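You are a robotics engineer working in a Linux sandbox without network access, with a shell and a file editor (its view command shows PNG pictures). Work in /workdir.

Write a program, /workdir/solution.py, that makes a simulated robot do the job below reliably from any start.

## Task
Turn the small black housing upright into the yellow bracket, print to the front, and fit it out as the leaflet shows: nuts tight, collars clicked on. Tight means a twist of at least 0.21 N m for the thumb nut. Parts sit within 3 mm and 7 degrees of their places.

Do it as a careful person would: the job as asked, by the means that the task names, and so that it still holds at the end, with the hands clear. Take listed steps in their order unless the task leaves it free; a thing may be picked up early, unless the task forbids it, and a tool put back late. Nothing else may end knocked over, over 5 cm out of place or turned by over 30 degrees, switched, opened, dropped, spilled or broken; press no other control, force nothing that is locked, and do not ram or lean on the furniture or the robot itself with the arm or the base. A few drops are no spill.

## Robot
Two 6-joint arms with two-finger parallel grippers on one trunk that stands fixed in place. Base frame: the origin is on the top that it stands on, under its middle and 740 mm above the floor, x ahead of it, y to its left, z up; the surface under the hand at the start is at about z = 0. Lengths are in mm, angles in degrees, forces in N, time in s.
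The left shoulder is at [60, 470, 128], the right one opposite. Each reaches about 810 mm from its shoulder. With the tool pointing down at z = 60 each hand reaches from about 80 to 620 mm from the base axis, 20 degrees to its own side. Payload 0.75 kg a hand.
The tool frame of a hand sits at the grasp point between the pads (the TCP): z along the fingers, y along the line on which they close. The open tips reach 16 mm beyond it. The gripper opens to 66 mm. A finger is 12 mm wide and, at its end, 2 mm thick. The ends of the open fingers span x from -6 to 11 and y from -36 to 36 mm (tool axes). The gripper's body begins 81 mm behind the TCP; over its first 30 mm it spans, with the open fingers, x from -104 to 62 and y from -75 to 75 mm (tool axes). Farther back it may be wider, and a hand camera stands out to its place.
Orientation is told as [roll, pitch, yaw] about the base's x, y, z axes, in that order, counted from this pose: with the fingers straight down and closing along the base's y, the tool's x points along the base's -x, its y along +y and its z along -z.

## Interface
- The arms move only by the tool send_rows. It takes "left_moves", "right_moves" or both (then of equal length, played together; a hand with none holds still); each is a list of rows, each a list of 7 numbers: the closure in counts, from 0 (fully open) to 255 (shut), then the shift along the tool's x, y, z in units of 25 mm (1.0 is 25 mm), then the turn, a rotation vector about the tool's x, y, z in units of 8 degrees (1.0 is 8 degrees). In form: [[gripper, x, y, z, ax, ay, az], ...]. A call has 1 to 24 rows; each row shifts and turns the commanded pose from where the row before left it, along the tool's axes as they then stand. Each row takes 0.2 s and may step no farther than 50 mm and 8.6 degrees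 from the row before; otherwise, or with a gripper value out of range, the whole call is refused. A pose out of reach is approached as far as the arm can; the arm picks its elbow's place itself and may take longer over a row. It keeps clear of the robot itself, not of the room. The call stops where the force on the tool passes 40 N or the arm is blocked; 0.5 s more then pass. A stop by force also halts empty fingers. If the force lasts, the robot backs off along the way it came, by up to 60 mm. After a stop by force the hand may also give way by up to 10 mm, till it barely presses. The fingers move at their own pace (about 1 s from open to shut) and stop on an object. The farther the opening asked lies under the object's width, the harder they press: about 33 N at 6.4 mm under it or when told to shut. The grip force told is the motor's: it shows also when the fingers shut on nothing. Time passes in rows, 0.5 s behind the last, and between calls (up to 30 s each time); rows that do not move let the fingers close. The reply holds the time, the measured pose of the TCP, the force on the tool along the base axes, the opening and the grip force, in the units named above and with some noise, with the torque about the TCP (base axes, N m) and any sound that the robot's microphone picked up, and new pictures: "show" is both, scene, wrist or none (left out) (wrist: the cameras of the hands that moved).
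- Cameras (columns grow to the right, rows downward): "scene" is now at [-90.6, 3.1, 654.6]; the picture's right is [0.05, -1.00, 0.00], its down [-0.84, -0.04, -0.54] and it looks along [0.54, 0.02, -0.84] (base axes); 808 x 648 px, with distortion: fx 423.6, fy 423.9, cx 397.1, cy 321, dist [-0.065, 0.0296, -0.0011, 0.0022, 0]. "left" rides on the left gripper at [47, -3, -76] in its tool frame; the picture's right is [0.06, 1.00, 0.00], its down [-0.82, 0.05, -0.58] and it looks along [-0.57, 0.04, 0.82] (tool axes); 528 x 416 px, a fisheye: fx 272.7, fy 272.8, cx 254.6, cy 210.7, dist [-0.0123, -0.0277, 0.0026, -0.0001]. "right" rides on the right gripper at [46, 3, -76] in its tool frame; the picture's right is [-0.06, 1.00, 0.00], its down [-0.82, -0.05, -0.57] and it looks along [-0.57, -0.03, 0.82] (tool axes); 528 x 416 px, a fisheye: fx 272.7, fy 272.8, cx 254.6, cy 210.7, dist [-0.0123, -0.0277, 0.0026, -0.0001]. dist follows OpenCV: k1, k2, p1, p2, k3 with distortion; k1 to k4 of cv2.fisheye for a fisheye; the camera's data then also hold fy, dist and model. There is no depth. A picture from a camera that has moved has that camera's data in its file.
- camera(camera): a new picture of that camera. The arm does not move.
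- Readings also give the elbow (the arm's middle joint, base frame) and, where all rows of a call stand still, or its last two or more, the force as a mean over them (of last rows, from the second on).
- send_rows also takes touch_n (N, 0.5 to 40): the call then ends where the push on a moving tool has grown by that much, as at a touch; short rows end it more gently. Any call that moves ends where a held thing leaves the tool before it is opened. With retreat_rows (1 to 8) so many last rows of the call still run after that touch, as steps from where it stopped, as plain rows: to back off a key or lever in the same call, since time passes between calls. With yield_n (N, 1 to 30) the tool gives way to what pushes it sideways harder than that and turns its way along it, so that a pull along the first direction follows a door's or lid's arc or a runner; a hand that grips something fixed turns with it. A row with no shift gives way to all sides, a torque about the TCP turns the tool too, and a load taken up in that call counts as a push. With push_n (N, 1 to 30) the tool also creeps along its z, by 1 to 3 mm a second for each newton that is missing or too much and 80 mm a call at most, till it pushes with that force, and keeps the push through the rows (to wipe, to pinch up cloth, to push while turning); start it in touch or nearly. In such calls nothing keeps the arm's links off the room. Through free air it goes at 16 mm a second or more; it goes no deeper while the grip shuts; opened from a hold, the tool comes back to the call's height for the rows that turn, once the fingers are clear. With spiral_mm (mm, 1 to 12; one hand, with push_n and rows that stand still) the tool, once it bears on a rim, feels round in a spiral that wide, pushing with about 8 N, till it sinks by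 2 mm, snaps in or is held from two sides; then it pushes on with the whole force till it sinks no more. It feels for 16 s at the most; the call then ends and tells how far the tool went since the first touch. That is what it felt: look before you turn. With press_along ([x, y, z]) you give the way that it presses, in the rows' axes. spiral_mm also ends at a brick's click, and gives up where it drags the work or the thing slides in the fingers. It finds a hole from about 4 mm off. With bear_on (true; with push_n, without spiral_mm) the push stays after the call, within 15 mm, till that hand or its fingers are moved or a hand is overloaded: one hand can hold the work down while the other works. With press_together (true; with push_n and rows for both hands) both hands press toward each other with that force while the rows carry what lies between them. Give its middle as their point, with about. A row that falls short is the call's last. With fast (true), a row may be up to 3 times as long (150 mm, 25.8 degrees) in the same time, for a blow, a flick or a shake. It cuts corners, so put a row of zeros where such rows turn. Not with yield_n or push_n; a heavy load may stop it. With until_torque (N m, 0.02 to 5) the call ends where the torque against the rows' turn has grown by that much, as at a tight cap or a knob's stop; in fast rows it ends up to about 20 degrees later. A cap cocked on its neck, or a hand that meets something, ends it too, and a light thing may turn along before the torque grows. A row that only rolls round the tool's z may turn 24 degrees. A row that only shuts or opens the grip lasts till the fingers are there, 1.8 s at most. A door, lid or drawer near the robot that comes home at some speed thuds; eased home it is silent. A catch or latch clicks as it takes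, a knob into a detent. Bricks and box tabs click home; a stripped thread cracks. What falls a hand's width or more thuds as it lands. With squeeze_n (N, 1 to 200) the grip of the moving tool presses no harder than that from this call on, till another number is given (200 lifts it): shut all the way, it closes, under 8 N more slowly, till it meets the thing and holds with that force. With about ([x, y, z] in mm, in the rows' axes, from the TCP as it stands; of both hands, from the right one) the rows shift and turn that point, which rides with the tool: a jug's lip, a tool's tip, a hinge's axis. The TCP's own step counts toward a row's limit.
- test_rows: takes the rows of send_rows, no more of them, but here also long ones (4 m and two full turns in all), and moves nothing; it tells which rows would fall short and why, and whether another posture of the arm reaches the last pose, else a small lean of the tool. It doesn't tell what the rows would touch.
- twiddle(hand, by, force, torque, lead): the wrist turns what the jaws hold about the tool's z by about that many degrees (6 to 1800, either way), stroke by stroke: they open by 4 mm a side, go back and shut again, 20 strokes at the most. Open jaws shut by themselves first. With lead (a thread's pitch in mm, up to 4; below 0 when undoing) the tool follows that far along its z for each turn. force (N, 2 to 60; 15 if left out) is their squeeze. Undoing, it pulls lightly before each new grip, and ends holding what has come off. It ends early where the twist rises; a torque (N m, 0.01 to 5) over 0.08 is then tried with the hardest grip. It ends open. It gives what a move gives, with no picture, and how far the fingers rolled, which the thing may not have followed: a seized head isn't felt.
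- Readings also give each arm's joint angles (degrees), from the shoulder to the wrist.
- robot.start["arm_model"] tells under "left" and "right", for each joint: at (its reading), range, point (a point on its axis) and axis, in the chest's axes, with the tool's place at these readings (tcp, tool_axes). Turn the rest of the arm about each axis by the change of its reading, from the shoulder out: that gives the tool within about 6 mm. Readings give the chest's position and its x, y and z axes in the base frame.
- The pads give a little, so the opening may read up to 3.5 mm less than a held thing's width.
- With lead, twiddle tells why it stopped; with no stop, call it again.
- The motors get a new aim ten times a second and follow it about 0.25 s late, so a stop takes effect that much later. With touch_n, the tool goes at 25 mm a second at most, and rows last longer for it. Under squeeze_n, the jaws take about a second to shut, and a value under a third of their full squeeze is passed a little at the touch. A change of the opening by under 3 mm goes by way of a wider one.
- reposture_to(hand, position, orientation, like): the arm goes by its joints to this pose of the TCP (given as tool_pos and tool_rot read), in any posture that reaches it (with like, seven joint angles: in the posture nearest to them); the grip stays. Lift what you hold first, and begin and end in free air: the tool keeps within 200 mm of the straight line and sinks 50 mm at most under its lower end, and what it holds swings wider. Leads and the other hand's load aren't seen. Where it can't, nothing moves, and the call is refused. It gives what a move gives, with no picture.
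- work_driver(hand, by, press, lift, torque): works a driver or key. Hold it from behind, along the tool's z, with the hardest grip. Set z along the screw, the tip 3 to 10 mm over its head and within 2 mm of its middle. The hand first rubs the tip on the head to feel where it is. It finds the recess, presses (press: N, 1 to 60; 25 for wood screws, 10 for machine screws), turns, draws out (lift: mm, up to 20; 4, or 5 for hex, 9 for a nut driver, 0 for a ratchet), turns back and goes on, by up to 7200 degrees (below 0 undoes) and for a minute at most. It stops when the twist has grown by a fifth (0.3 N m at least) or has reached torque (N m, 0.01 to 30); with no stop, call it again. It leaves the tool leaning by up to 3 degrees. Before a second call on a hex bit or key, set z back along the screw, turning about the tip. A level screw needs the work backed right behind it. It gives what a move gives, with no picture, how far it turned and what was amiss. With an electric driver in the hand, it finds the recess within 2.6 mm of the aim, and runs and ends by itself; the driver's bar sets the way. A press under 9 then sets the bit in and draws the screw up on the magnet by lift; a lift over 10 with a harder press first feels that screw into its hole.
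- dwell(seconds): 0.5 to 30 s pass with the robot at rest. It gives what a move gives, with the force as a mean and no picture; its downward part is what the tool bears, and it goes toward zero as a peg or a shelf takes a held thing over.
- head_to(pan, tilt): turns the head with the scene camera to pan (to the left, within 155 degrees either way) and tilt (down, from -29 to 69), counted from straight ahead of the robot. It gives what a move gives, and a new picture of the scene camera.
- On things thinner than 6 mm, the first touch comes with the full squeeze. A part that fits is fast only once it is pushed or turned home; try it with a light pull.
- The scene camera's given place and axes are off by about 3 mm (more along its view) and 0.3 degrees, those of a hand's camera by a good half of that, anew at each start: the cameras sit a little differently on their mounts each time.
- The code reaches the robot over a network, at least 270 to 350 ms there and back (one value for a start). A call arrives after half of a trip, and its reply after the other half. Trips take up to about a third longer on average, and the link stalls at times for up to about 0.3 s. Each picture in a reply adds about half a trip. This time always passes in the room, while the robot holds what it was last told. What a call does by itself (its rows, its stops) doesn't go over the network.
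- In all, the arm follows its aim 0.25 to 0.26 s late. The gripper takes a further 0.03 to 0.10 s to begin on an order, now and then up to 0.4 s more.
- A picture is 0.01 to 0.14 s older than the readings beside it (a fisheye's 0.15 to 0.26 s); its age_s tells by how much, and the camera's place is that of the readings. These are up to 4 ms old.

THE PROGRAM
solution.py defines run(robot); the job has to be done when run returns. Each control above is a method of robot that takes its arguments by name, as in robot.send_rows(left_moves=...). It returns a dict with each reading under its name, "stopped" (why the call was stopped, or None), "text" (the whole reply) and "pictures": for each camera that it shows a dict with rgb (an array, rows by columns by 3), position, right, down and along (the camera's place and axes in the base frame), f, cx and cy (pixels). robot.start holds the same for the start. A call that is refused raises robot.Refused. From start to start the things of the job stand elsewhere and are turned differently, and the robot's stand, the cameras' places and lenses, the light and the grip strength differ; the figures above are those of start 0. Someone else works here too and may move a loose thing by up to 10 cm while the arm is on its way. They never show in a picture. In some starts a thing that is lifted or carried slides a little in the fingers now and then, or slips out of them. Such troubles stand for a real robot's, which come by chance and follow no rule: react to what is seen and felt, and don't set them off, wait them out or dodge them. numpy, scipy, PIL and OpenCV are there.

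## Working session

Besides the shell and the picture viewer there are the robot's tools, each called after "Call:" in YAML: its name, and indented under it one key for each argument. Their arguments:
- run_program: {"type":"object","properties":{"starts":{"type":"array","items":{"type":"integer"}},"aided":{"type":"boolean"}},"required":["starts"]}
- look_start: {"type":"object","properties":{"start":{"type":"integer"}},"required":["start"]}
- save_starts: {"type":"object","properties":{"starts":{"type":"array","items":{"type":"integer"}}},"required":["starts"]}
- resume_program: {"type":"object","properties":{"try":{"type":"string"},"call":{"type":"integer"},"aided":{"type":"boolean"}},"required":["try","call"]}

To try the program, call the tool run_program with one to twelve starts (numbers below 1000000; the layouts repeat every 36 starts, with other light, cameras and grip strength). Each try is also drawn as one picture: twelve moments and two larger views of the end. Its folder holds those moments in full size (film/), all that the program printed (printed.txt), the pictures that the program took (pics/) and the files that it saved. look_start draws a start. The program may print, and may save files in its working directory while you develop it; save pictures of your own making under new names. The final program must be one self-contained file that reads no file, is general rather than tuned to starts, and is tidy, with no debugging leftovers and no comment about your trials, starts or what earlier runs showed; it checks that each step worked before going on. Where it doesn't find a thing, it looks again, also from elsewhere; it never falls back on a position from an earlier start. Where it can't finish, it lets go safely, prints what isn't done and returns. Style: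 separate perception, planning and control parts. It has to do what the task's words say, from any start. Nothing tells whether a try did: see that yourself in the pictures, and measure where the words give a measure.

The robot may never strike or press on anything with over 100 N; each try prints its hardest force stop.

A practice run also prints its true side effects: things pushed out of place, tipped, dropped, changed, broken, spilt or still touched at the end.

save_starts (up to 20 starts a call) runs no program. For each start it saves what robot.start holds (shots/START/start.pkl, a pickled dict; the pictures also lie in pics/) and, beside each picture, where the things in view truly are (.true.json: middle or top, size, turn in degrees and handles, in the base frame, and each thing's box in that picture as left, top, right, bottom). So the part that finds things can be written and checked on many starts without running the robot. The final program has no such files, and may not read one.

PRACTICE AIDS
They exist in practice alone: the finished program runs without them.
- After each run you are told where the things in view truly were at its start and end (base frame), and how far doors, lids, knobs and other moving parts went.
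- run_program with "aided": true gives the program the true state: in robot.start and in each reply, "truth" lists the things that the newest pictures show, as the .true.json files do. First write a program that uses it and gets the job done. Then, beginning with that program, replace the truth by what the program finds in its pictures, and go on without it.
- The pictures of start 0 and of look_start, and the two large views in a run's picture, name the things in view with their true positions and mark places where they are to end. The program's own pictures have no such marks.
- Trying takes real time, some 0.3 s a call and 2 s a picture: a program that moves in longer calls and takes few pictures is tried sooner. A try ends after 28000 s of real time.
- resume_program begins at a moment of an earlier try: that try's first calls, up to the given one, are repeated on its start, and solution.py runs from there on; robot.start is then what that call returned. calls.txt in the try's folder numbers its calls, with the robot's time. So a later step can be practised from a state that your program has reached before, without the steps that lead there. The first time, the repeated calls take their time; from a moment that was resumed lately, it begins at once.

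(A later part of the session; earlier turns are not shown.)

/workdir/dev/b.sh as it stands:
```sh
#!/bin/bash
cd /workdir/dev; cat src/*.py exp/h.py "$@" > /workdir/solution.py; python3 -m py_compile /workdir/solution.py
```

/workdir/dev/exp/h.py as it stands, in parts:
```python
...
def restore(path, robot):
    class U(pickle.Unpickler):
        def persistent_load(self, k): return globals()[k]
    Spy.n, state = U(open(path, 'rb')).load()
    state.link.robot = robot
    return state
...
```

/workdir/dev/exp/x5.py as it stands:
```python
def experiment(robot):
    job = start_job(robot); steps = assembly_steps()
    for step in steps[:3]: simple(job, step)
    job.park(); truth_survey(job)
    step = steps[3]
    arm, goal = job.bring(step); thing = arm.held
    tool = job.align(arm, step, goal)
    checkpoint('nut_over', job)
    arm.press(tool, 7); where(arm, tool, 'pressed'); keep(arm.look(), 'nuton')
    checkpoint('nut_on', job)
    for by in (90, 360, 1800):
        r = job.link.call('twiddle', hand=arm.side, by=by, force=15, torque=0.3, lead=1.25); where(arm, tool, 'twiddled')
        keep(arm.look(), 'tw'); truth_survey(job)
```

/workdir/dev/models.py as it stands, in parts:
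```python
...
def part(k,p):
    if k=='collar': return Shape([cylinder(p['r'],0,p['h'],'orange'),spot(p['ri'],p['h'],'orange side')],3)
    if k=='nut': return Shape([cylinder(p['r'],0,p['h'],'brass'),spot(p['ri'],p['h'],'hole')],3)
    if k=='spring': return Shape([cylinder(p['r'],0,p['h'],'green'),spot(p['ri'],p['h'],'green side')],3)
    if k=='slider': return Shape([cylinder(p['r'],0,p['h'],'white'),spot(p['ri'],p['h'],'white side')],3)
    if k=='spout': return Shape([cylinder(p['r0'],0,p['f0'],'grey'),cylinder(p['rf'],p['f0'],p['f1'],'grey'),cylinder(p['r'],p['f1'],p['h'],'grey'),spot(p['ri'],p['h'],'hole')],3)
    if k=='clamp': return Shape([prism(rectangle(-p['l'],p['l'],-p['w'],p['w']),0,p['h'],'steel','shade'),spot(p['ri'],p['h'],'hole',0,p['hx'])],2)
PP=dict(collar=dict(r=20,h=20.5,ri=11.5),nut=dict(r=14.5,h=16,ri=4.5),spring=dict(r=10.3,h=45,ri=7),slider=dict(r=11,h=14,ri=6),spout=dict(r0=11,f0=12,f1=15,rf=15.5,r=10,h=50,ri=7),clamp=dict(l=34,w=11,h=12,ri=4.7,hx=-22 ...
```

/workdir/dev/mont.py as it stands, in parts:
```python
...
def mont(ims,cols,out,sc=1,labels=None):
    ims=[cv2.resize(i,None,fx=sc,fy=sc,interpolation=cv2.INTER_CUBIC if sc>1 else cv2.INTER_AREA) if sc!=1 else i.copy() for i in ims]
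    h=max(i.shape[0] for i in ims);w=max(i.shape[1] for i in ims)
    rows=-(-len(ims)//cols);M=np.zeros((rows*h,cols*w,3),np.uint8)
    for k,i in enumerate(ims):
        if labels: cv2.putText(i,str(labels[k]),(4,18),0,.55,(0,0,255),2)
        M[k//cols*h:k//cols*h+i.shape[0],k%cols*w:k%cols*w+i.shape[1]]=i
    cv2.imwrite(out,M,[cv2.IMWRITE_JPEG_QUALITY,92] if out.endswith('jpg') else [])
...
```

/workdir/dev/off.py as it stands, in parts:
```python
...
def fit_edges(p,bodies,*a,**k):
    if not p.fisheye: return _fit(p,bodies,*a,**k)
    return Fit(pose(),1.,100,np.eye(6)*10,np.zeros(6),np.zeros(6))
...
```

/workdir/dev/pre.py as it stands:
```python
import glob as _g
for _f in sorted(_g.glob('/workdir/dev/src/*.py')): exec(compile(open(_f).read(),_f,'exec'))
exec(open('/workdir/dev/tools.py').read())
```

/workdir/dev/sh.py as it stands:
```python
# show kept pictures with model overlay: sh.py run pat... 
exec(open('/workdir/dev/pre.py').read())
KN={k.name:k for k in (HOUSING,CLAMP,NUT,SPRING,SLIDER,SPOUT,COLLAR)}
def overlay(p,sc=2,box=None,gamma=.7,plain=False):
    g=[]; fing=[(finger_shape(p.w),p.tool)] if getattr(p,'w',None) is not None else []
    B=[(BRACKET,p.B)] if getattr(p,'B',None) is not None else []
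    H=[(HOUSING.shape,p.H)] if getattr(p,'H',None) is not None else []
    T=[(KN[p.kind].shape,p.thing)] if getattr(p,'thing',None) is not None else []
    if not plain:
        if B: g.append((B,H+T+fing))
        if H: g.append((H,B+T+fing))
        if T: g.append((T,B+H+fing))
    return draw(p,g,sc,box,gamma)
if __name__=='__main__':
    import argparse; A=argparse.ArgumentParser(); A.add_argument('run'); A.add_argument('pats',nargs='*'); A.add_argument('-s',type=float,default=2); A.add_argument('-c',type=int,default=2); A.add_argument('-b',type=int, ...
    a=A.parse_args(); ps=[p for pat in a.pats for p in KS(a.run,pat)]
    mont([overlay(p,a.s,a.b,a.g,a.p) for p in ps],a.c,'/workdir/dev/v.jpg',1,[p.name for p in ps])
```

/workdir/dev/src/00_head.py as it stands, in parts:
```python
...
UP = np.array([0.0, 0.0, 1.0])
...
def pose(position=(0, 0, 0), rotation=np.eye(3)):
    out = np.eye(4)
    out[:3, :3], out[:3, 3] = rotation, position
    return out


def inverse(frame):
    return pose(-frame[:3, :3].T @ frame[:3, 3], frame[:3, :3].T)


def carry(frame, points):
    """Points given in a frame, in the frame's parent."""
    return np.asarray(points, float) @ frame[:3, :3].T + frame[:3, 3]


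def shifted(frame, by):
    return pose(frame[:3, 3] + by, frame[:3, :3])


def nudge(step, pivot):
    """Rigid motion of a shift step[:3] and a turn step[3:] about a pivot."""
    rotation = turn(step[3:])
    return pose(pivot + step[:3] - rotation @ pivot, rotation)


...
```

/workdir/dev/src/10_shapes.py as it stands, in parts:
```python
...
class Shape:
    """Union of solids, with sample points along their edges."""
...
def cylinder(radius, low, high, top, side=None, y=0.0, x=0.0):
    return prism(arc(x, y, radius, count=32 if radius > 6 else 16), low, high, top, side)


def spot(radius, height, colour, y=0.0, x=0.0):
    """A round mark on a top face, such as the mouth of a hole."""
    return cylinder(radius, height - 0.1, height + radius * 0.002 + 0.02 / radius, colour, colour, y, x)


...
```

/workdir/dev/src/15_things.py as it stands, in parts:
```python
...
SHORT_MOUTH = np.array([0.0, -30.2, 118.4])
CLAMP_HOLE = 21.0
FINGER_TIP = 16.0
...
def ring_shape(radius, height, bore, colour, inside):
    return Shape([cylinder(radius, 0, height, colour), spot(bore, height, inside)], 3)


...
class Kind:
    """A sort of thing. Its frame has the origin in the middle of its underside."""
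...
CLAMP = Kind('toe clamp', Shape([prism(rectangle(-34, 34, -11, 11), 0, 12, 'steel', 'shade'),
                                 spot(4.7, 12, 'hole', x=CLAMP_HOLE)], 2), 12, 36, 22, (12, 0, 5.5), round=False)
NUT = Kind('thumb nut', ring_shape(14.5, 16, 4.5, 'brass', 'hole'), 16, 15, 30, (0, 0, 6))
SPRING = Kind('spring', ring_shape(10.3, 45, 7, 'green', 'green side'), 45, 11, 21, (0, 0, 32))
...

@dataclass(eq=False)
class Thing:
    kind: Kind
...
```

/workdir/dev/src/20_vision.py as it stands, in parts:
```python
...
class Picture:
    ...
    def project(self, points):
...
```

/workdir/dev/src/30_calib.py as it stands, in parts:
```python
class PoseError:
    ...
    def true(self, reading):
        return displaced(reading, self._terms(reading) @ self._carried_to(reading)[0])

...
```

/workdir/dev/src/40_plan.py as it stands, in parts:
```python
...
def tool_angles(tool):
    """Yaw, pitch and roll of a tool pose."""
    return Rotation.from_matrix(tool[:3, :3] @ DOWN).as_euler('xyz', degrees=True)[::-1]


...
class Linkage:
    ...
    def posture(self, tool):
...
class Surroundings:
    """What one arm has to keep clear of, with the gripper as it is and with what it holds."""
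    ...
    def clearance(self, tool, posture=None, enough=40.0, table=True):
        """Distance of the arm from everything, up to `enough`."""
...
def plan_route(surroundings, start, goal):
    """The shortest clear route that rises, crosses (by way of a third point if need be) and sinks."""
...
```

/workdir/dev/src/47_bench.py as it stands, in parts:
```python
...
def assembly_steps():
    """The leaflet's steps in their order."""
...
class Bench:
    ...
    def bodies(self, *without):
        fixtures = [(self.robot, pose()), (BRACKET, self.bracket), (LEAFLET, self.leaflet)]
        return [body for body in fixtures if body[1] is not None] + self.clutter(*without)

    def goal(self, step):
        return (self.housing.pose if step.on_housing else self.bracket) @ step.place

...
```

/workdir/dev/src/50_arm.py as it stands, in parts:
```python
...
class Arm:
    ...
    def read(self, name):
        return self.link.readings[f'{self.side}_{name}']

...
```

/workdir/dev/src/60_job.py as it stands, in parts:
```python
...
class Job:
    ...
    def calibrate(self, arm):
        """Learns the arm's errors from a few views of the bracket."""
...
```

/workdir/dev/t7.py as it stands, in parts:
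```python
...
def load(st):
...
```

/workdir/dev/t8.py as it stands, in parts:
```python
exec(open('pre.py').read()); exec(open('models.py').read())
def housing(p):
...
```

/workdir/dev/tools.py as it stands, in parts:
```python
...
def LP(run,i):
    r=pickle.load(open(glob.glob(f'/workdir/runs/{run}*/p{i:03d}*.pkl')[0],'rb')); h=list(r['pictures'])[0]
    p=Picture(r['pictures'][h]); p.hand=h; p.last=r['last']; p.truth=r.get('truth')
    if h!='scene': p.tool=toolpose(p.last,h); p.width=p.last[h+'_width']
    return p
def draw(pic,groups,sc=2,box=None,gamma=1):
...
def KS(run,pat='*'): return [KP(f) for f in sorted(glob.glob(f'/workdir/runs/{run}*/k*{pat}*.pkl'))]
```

View /workdir/dev/v.jpg

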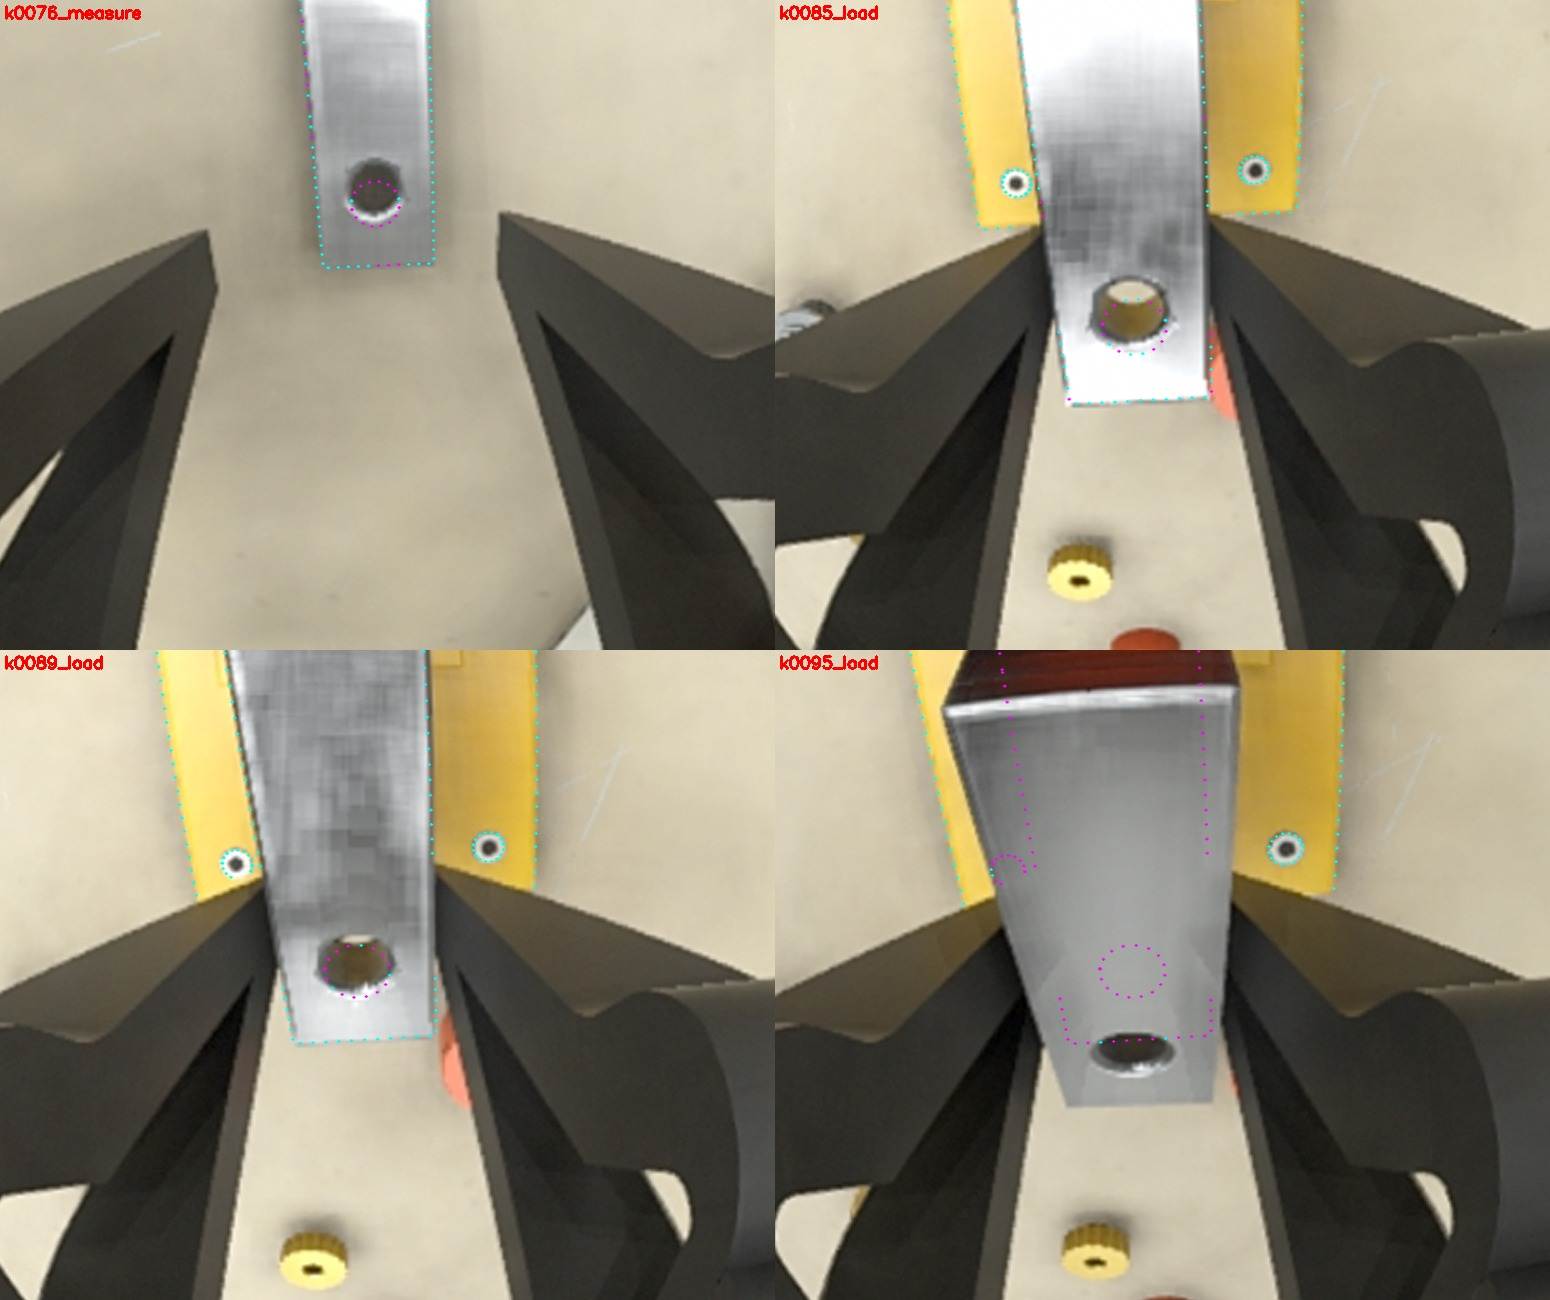

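```bash
cd /workdir/dev; python3 - <<'E'
import json
d=json.load(open('/workdir/shots/0/pics/000_scene.true.json'))
for t in d['things']: print(t)
print({k:v for k,v in d.items() if k!='things'})
E
ls /workdir/runs/005_start24 | tr '\n' ' '; python3 sh.py 011 0076 0102 0085 0089 -s 1.6 -p
```

```text
{'name': 'small black housing', 'centre': [348.0, 332.0, 19.0], 'size': [128.0, 38.0, 174.0], 'yaw': -86.0, 'tilt': 90, 'foot_top_z': [0.0, 38.0], 'box': [190, 260, 264, 347]}
{'name': 'green spring', 'centre': [472.0, 182.0, 23.0], 'size': [21.0, 21.0, 45.0], 'yaw': 52.0, 'tilt': 0, 'foot_top_z': [0.0, 45.0], 'box': [313, 240, 328, 263]}
{'name': 'white slider', 'centre': [194.0, 165.0, 7.0], 'size': [22.0, 22.0, 14.0], 'yaw': -53.0, 'tilt': 0, 'foot_top_z': [0.0, 14.0], 'box': [301, 377, 315, 392]}
{'name': 'toe clamp', 'centre': [397.0, 63.0, 6.0], 'size': [68.0, 22.0, 12.0], 'yaw': 110.0, 'tilt': 0, 'foot_top_z': [0.0, 12.0], 'box': [359, 279, 396, 301]}
{'name': 'grey hose spout', 'centre': [182.0, -120.0, 25.0], 'size': [31.0, 31.0, 50.0], 'yaw': -46.0, 'tilt': 0, 'foot_top_z': [0.0, 50.0], 'box': [473, 382, 492, 408]}
{'name': 'toe clamp', 'centre': [527.0, -281.0, 6.0], 'size': [68.0, 22.0, 12.0], 'yaw': 19.0, 'tilt': 0, 'foot_top_z': [0.0, 12.0], 'box': [536, 231, 562, 261]}
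{'name': 'grey hose spout', 'centre': [464.0, 91.0, 25.0], 'size': [31.0, 31.0, 50.0], 'yaw': 99.0, 'tilt': 0, 'foot_top_z': [0.0, 50.0], 'box': [358, 244, 373, 268]}
{'name': 'thumb nut', 'centre': [181.0, -223.0, 8.0], 'size': [30.0, 30.0, 16.0], 'yaw': 100.0, 'tilt': 0, 'foot_top_z': [0.0, 16.0], 'box': [534, 391, 555, 411]}
{'name': 'orange collar', 'centre': [346.0, -143.0, 10.0], 'size': [40.0, 40.0, 20.0], 'yaw': -87.0, 'tilt': 0, 'foot_top_z': [0.0, 21.0], 'box': [476, 303, 501, 327]}
{'name': 'thumb nut', 'centre': [270.0, -254.0, 8.0], 'size': [30.0, 30.0, 16.0], 'yaw': 48.0, 'tilt': 0, 'foot_top_z': [0.0, 16.0], 'box': [546, 345, 565, 363]}
{'name': 'orange collar', 'centre': [297.0, -338.0, 10.0], 'size': [40.0, 40.0, 20.0], 'yaw': -133.0, 'tilt': 0, 'foot_top_z': [0.0, 21.0], 'box': [587, 330, 614, 355]}
{'name': 'leaflet', 'centre': [611.0, 41.0, 133.0], 'size': [420.0, 193.0, 265.0], 'yaw': -89.0, 'tilt': 0, 'foot_top_z': [0.0, 265.0], 'box': [286, 78, 512, 248]}
{'time_s': 0.0}
calls.txt film film.png p000_scene.pkl p001_rightleaf.pkl p002_rightleaf.pkl p003_rightleaf.pkl p004_rightleaf.pkl p005_rightbr.pkl p006_rightbr.pkl p007_rightbr.pkl p008_rightbr.pkl p009_rightbr.pkl p010_rightbr.pkl p011_rightcol.pkl p012_rightnut.pkl p013_rightspo.pkl p014_rightcla.pkl p015_leftbr.pkl p016_leftbr.pkl p017_leftbr.pkl p018_leftbr.pkl p019_lefthou.pkl p020_lefthou.pkl p021_lefthou.pkl p022_lefthou.pkl p023_lefthou.pkl p024_lefthou.pkl p025_lefthou.pkl p026_leftspr.pkl p027_leftsli.pkl p028_leftshut.pkl p029_lefthalf.pkl pics printed.txt solution.py 
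```

View /workdir/dev/v.jpg

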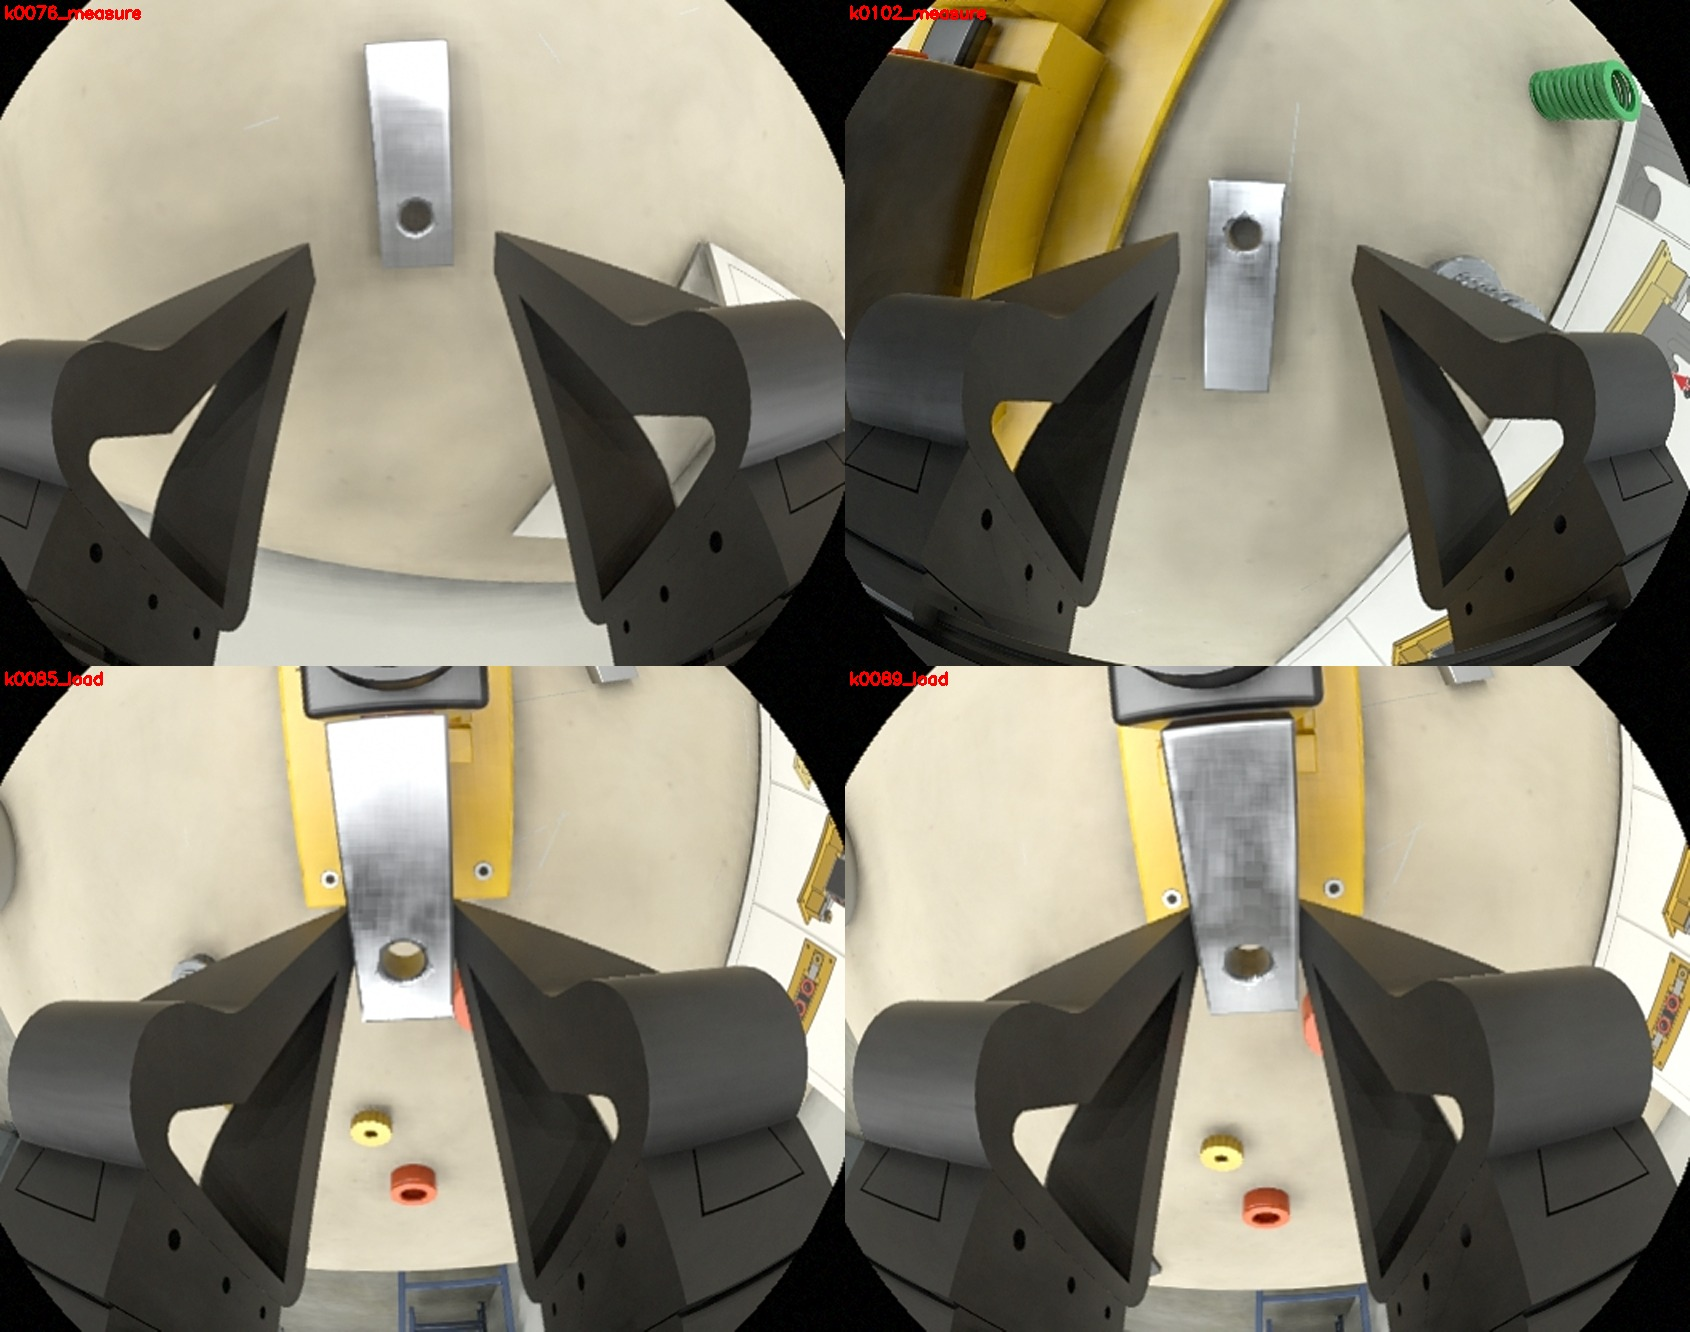

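```bash
cd /workdir/dev; cat > t12.py <<'E'
exec(open('/workdir/dev/pre.py').read()); exec(open('models.py').read())
def rect(p,F,z,xr,yr,sc=10):
    xs=np.arange(xr[0],xr[1],1/sc); ys=np.arange(yr[0],yr[1],1/sc); X,Y=np.meshgrid(xs,ys)
    px=p.project(carry(F,np.stack([X,Y,X*0+z],-1))).astype('float32')
    im=cv2.remap(p.rgb[:,:,::-1].copy(),px[...,0],px[...,1],cv2.INTER_CUBIC)
    for x in range(int(xr[0]),int(xr[1])):
        if x%5==0: cv2.line(im,(int((x-xr[0])*sc),0),(int((x-xr[0])*sc),im.shape[0]),(0,0,255) if x%10 else (255,0,0),1); cv2.putText(im,str(x),(int((x-xr[0])*sc),im.shape[0]-4),0,.4,(0,0,0))
    for y in range(int(yr[0]),int(yr[1])):
        if y%5==0: cv2.line(im,(0,int((y-yr[0])*sc)),(im.shape[1],int((y-yr[0])*sc)),(0,0,255) if y%10 else (255,0,0),1)
    return im
if __name__=='__main__':
    ims=[]
    for pat in('0076','0102','0085'):
        p=KS('011',pat)[0]; ims.append(rect(p,p.thing,12,(-40,40),(-16,16),14))
    mont(ims,1,'v.jpg')
E
python3 t12.py
```

```text
(no output)
```

View /workdir/dev/v.jpg

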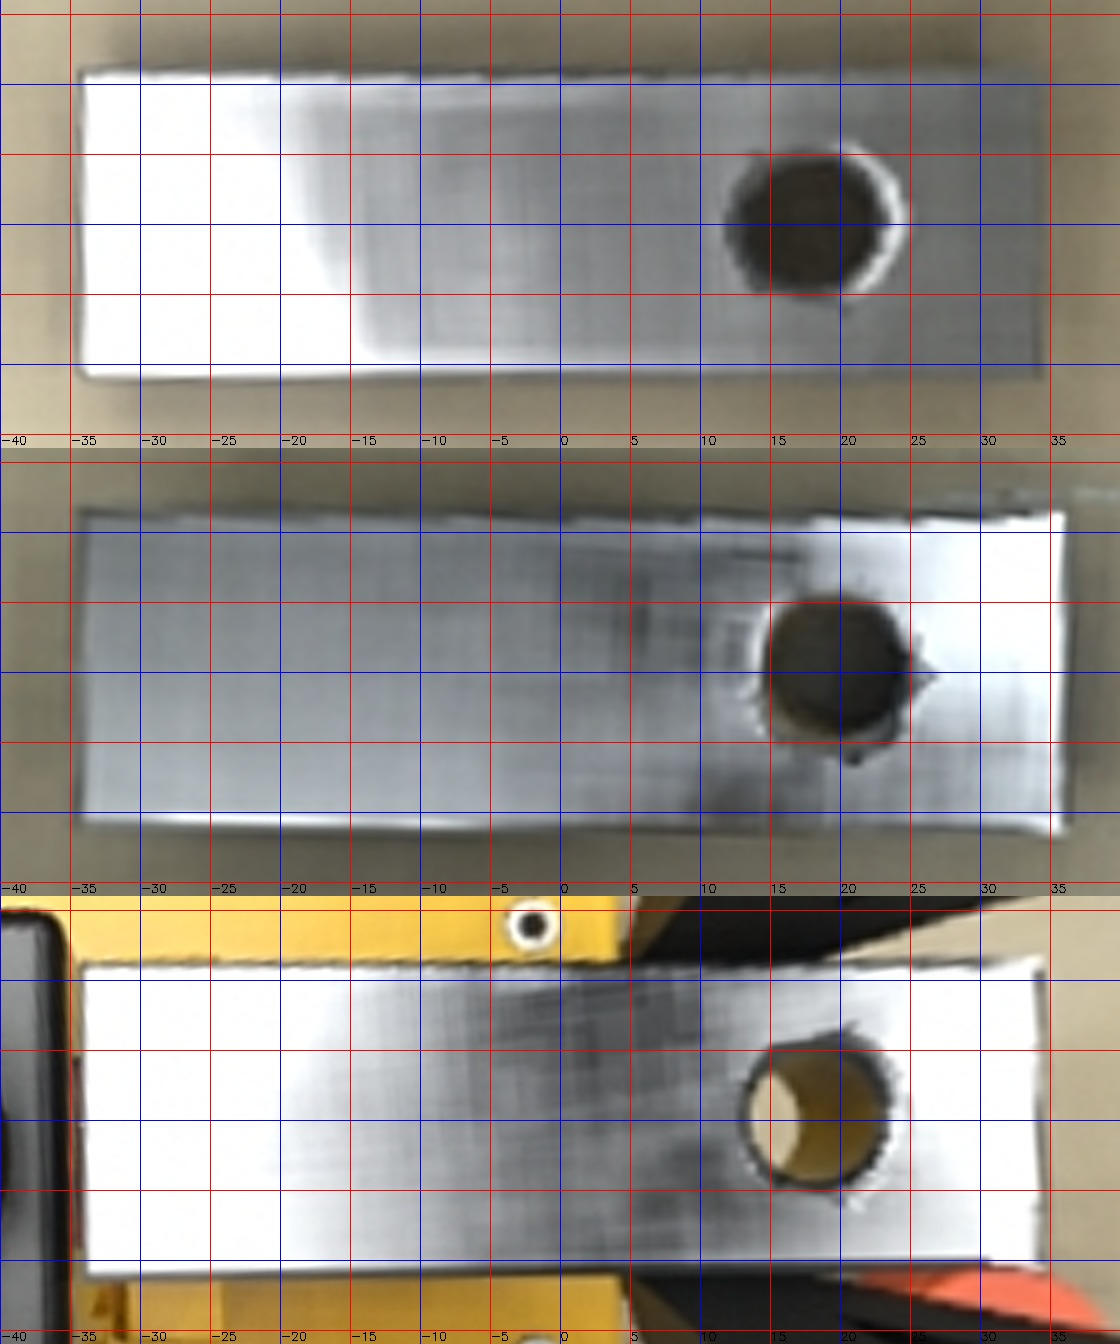

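```bash
cd /workdir/dev; python3 - <<'E'
exec(open('/workdir/dev/pre.py').read())
ims=[]
for i,name in((11,'collar'),(12,'nut'),(13,'spout'),(26,'spring'),(27,'slider')):
    p=LP('005',i)
    c=[t for t in p.truth if name in t['name']]
    px=[p.project(np.array(t['centre'],float)) for t in c]; j=np.argmin([np.linalg.norm(q-[254,170]) for q in px]); u,v=px[j].astype(int)
    print(name,c[j]['centre'],p.pose[:3,3],p.pose[:3,2])
    im=np.pad(p.rgb[:,:,::-1],((100,100),(100,100),(0,0)))[v+100-65:v+100+65,u+100-65:u+100+65]
    ims.append(cv2.resize((255*(im/255)**.8).astype('uint8'),None,fx=4,fy=4,interpolation=cv2.INTER_CUBIC))
mont(ims,3,'v.jpg')
E
```

```text
collar [355.0, -241.0, 10.0] [ 294.  -297.   108.8] [ 0.61  0.56 -0.56]
nut [179.0, -235.0, 8.0] [ 120.8 -290.8  102. ] [ 0.61  0.55 -0.57]
spout [439.0, -100.0, 25.0] [ 350.8 -183.8   91. ] [ 0.71  0.66 -0.26]
spring [415.0, 184.0, 23.0] [328.6 252.4 103. ] [ 0.74 -0.59 -0.32]
slider [116.0, 314.0, 7.0] [ 92.1 350.2 125. ] [ 0.33 -0.5  -0.8 ]
```

View /workdir/dev/v.jpg

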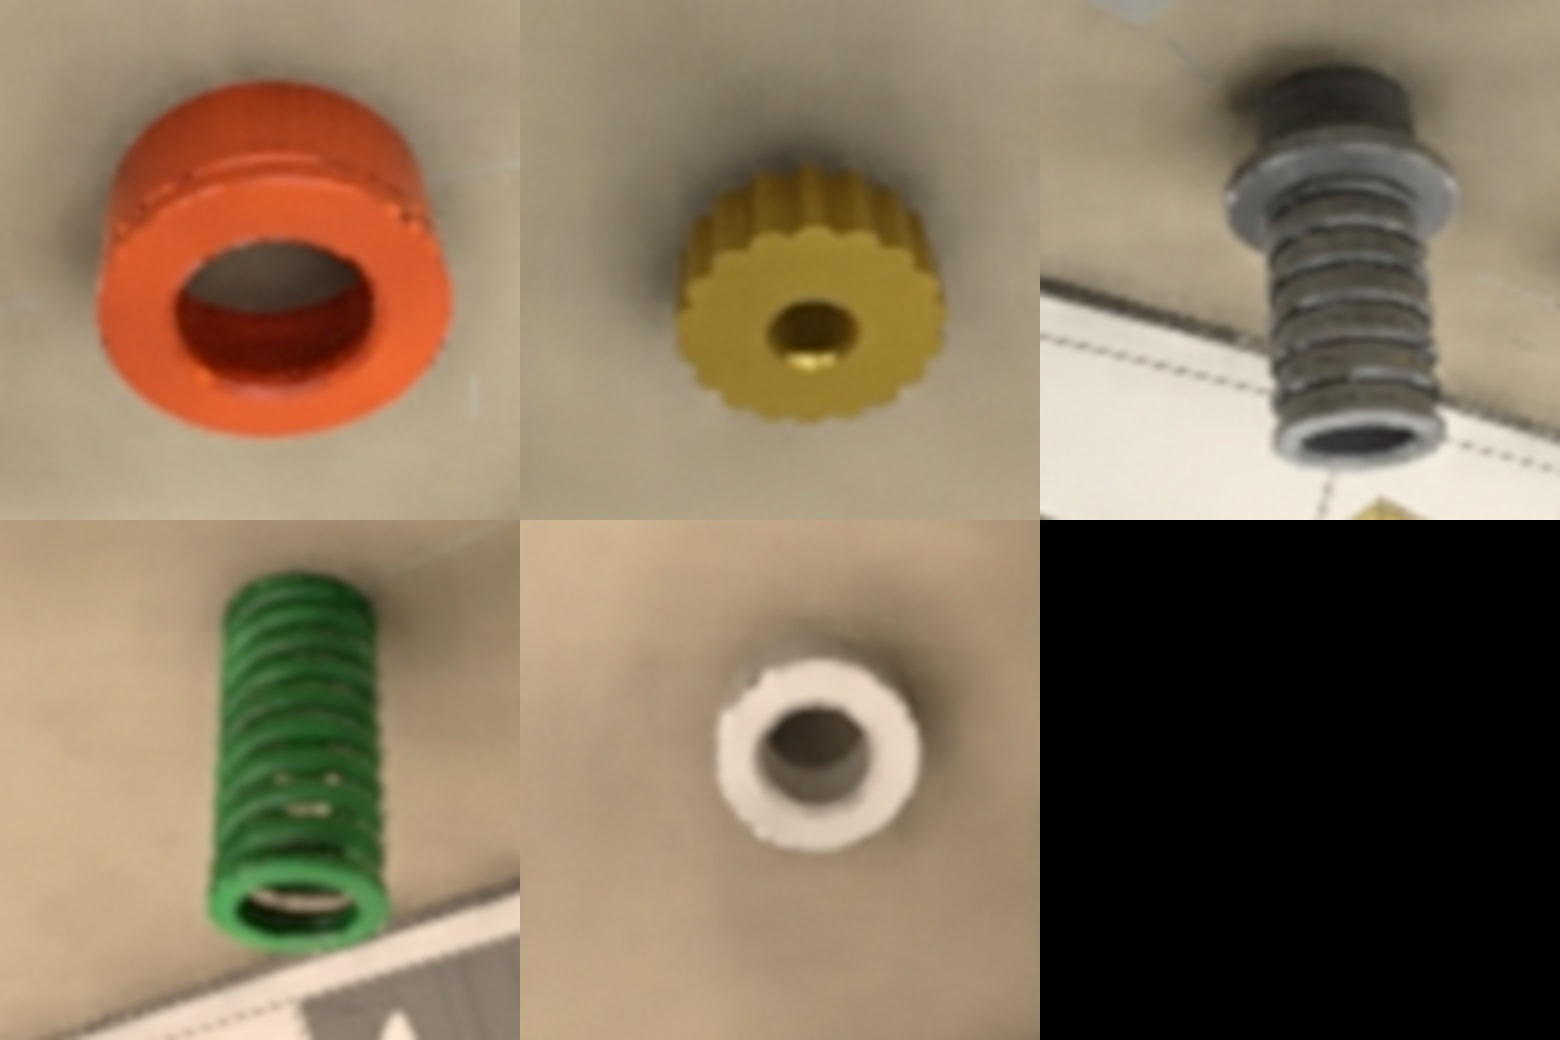

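```bash
cd /workdir/dev; cat > t13.py <<'E'
exec(open('/workdir/dev/pre.py').read()); exec(open('models.py').read())
ims=[]
for i,name,keys in((11,'collar',['ri','h']),(12,'nut',['ri','h']),(13,'spout',['r0','f0','f1','r','ri']),(26,'spring',['ri','r']),(27,'slider',['ri'])):
    p=LP('005',i)
    c=[t for t in p.truth if name in t['name']]
    px=[p.project(np.array(t['centre'],float)) for t in c]; j=np.argmin([np.linalg.norm(q-[254,170]) for q in px]); u,v=px[j].astype(int)
    F=pose([*c[j]['centre'][:2],0]); S=part(name,PP[name])
    f=fit_edges(p,[(S,F)],[],F[:3,3],[8,8,8,1,1,.01],search=25); F=f.motion@F
    V=[dict(pic=p,frame=F,others=[],pivot=F[:3,3],spread=[5,5,5,2,2,.01])]
    P=calibrate(lambda q,v:part(name,q),PP[name],keys,V)
    F=nudge(V[0]['step'],V[0]['pivot'])@F; u,v=p.project(carry(F,[0,0,P['h']/2])).astype(int)
    ims.append(draw(p,[([(part(name,P),F)],[])],4,(max(0,u-60),max(0,v-60),u+60,v+60),.8))
mont(ims,3,'v.jpg')
E
python3 t13.py
```

```text
{'r': 20.0, 'h': 19.85, 'ri': 11.59}
sd {'ri': 0.1, 'h': 0.41}
{'r': 14.5, 'h': 16.42, 'ri': 5.75}
sd {'ri': 0.24, 'h': 1.15}
{'r0': 11.05, 'f0': 13.88, 'f1': 16.65, 'rf': 15.5, 'r': 10.23, 'h': 50.0, 'ri': 7.01}
sd {'r0': 0.22, 'f0': 0.43, 'f1': 0.38, 'r': 0.12, 'ri': 3.0}
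{'r': 10.02, 'h': 45.0, 'ri': 6.4}
sd {'ri': 0.15, 'r': 0.14}
{'r': 11.0, 'h': 14.0, 'ri': 6.01}
sd {'ri': 0.09}
```

View /workdir/dev/v.jpg

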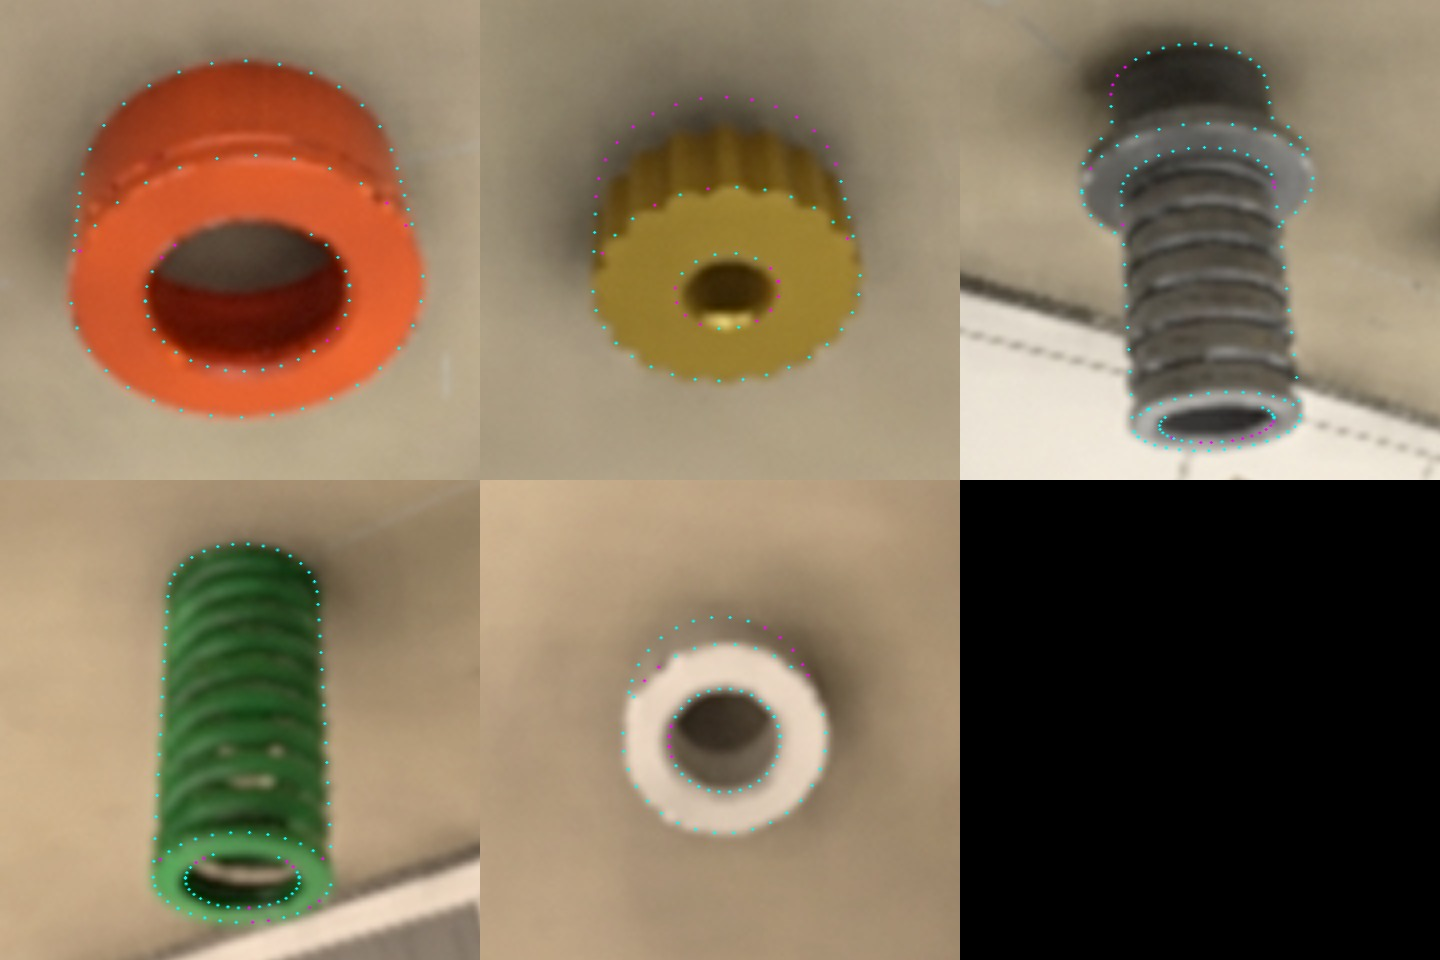

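```bash
cd /workdir/dev; python3 - <<'E'
s=open('src/15_things.py').read()
s=s.replace("CLAMP_HOLE = 21.0","CLAMP_HOLE = 18.0").replace("spot(4.7, 12, 'hole', x=CLAMP_HOLE)], 2), 12, 36, 22, (12, 0, 5.5)","spot(5.4, 12, 'hole', x=CLAMP_HOLE)], 2), 12, 36, 22, (12, 0, 4)")
a=s.index("NUT = Kind"); b=s.index("@dataclass(eq=False)\nclass Thing")
s=s[:a]+"""NUT = Kind('thumb nut', Shape([cylinder(8, 0, 6, 'brass'), cylinder(14.6, 6, 16, 'brass'), spot(5, 16, 'hole')], 3), 16, 15, 30, (0, 0, 6))
SPRING = Kind('spring', ring_shape(10.2, 45, 6.5, 'green', 'green side'), 45, 11, 21, (0, 0, 32))
SLIDER = Kind('slider', ring_shape(11, 14, 6, 'white', 'white side'), 14, 11, 22, (0, 0, 7))
SPOUT = Kind('hose spout', Shape([cylinder(11, 0, 14, 'grey'), cylinder(15.5, 14, 17, 'grey'), cylinder(10.2, 17, 50, 'grey'),
                                  spot(7, 50, 'hole')], 3), 50, 16, 20, (0, 0, 30))
COLLAR = Kind('collar', ring_shape(20, 20.5, 11.4, 'orange', 'orange side'), 20.5, 20, 40, (0, 0, 8))


"""+s[b:]
open('src/15_things.py','w').write(s)
E
./b.sh exp/x5.py; cat > t14.py <<'E'
exec(open('/workdir/dev/off.py').read())
job=restore('/workdir/runs/011_start0/cp_right_toe_clamp.pkl',None)
step=assembly_steps()[2]
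thing,plan=job.bench.plan(step,{s:a.linkage for s,a in job.arms.items()})
t=plan[0]; arm=job.arms[t.side]
print(t.side,t.goal[:3,3],t.effort,plan[1].effort)
S=Surroundings(arm.linkage,job.bench.bodies(thing),22,(CLAMP.shape,inverse(t.grasp)))
a=shifted(thing.pose@t.grasp,25*UP); b=shifted(t.goal@t.grasp,26*UP)
for T in(a,b):
    print(tool_angles(T),T[:3,3])
    for h in(0,20,45,80,120,170,230):
        P=arm.linkage.posture(shifted(T,h*UP)); print(h,P.joints,round(P.slack),round(S.clearance(shifted(T,h*UP))))
t0=time.time(); print(plan_route(S,a,b) is not None,time.time()-t0)
E
python3 t14.py
```

```text
left [150.  60.   0.] 19.956041262781252 15.002243360662863
[-70.  12.   0.] [395.   68.4  44. ]
0 [-51.6  48.8  49.1   3.8  93.5  18.3] 21 3
20 [-51.6  48.1  46.6   3.8  96.7  18.5] 22 4
45 [-51.6  47.8  42.5   3.8 101.2  18.8] 18 5
80 [-51.6  48.6  34.1   4.  108.6  19.3] 8 5
120 [-51.6  55.4  13.3   4.5 122.6  20.4] -6 12
170 [-51.6  51.2  13.3   4.7 126.8  20.9] -27 8
230 [-51.6  46.5  13.3   5.  131.5  21.4] -56 3
[-120.   12.    0.] [152.9  65.   45. ]
0 [-80.7  24.6  92.2   7.9  72.6  36.3] 45 25
20 [-80.7  23.   90.7   7.8  75.8  36.7] 47 27
45 [-80.7  21.2  88.4   7.7  79.8  37.3] 46 29
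80 [-80.7  19.3  84.4   7.6  85.7  38.1] 40 31
120 [-80.7  17.9  78.8   7.6  92.6  39. ] 33 32
170 [-80.7  17.5  69.8   7.7 101.9  40.3] 24 33
230 [-80.7  19.8  54.7   8.3 114.6  42.2] 11 30
True 5.934959173202515
```

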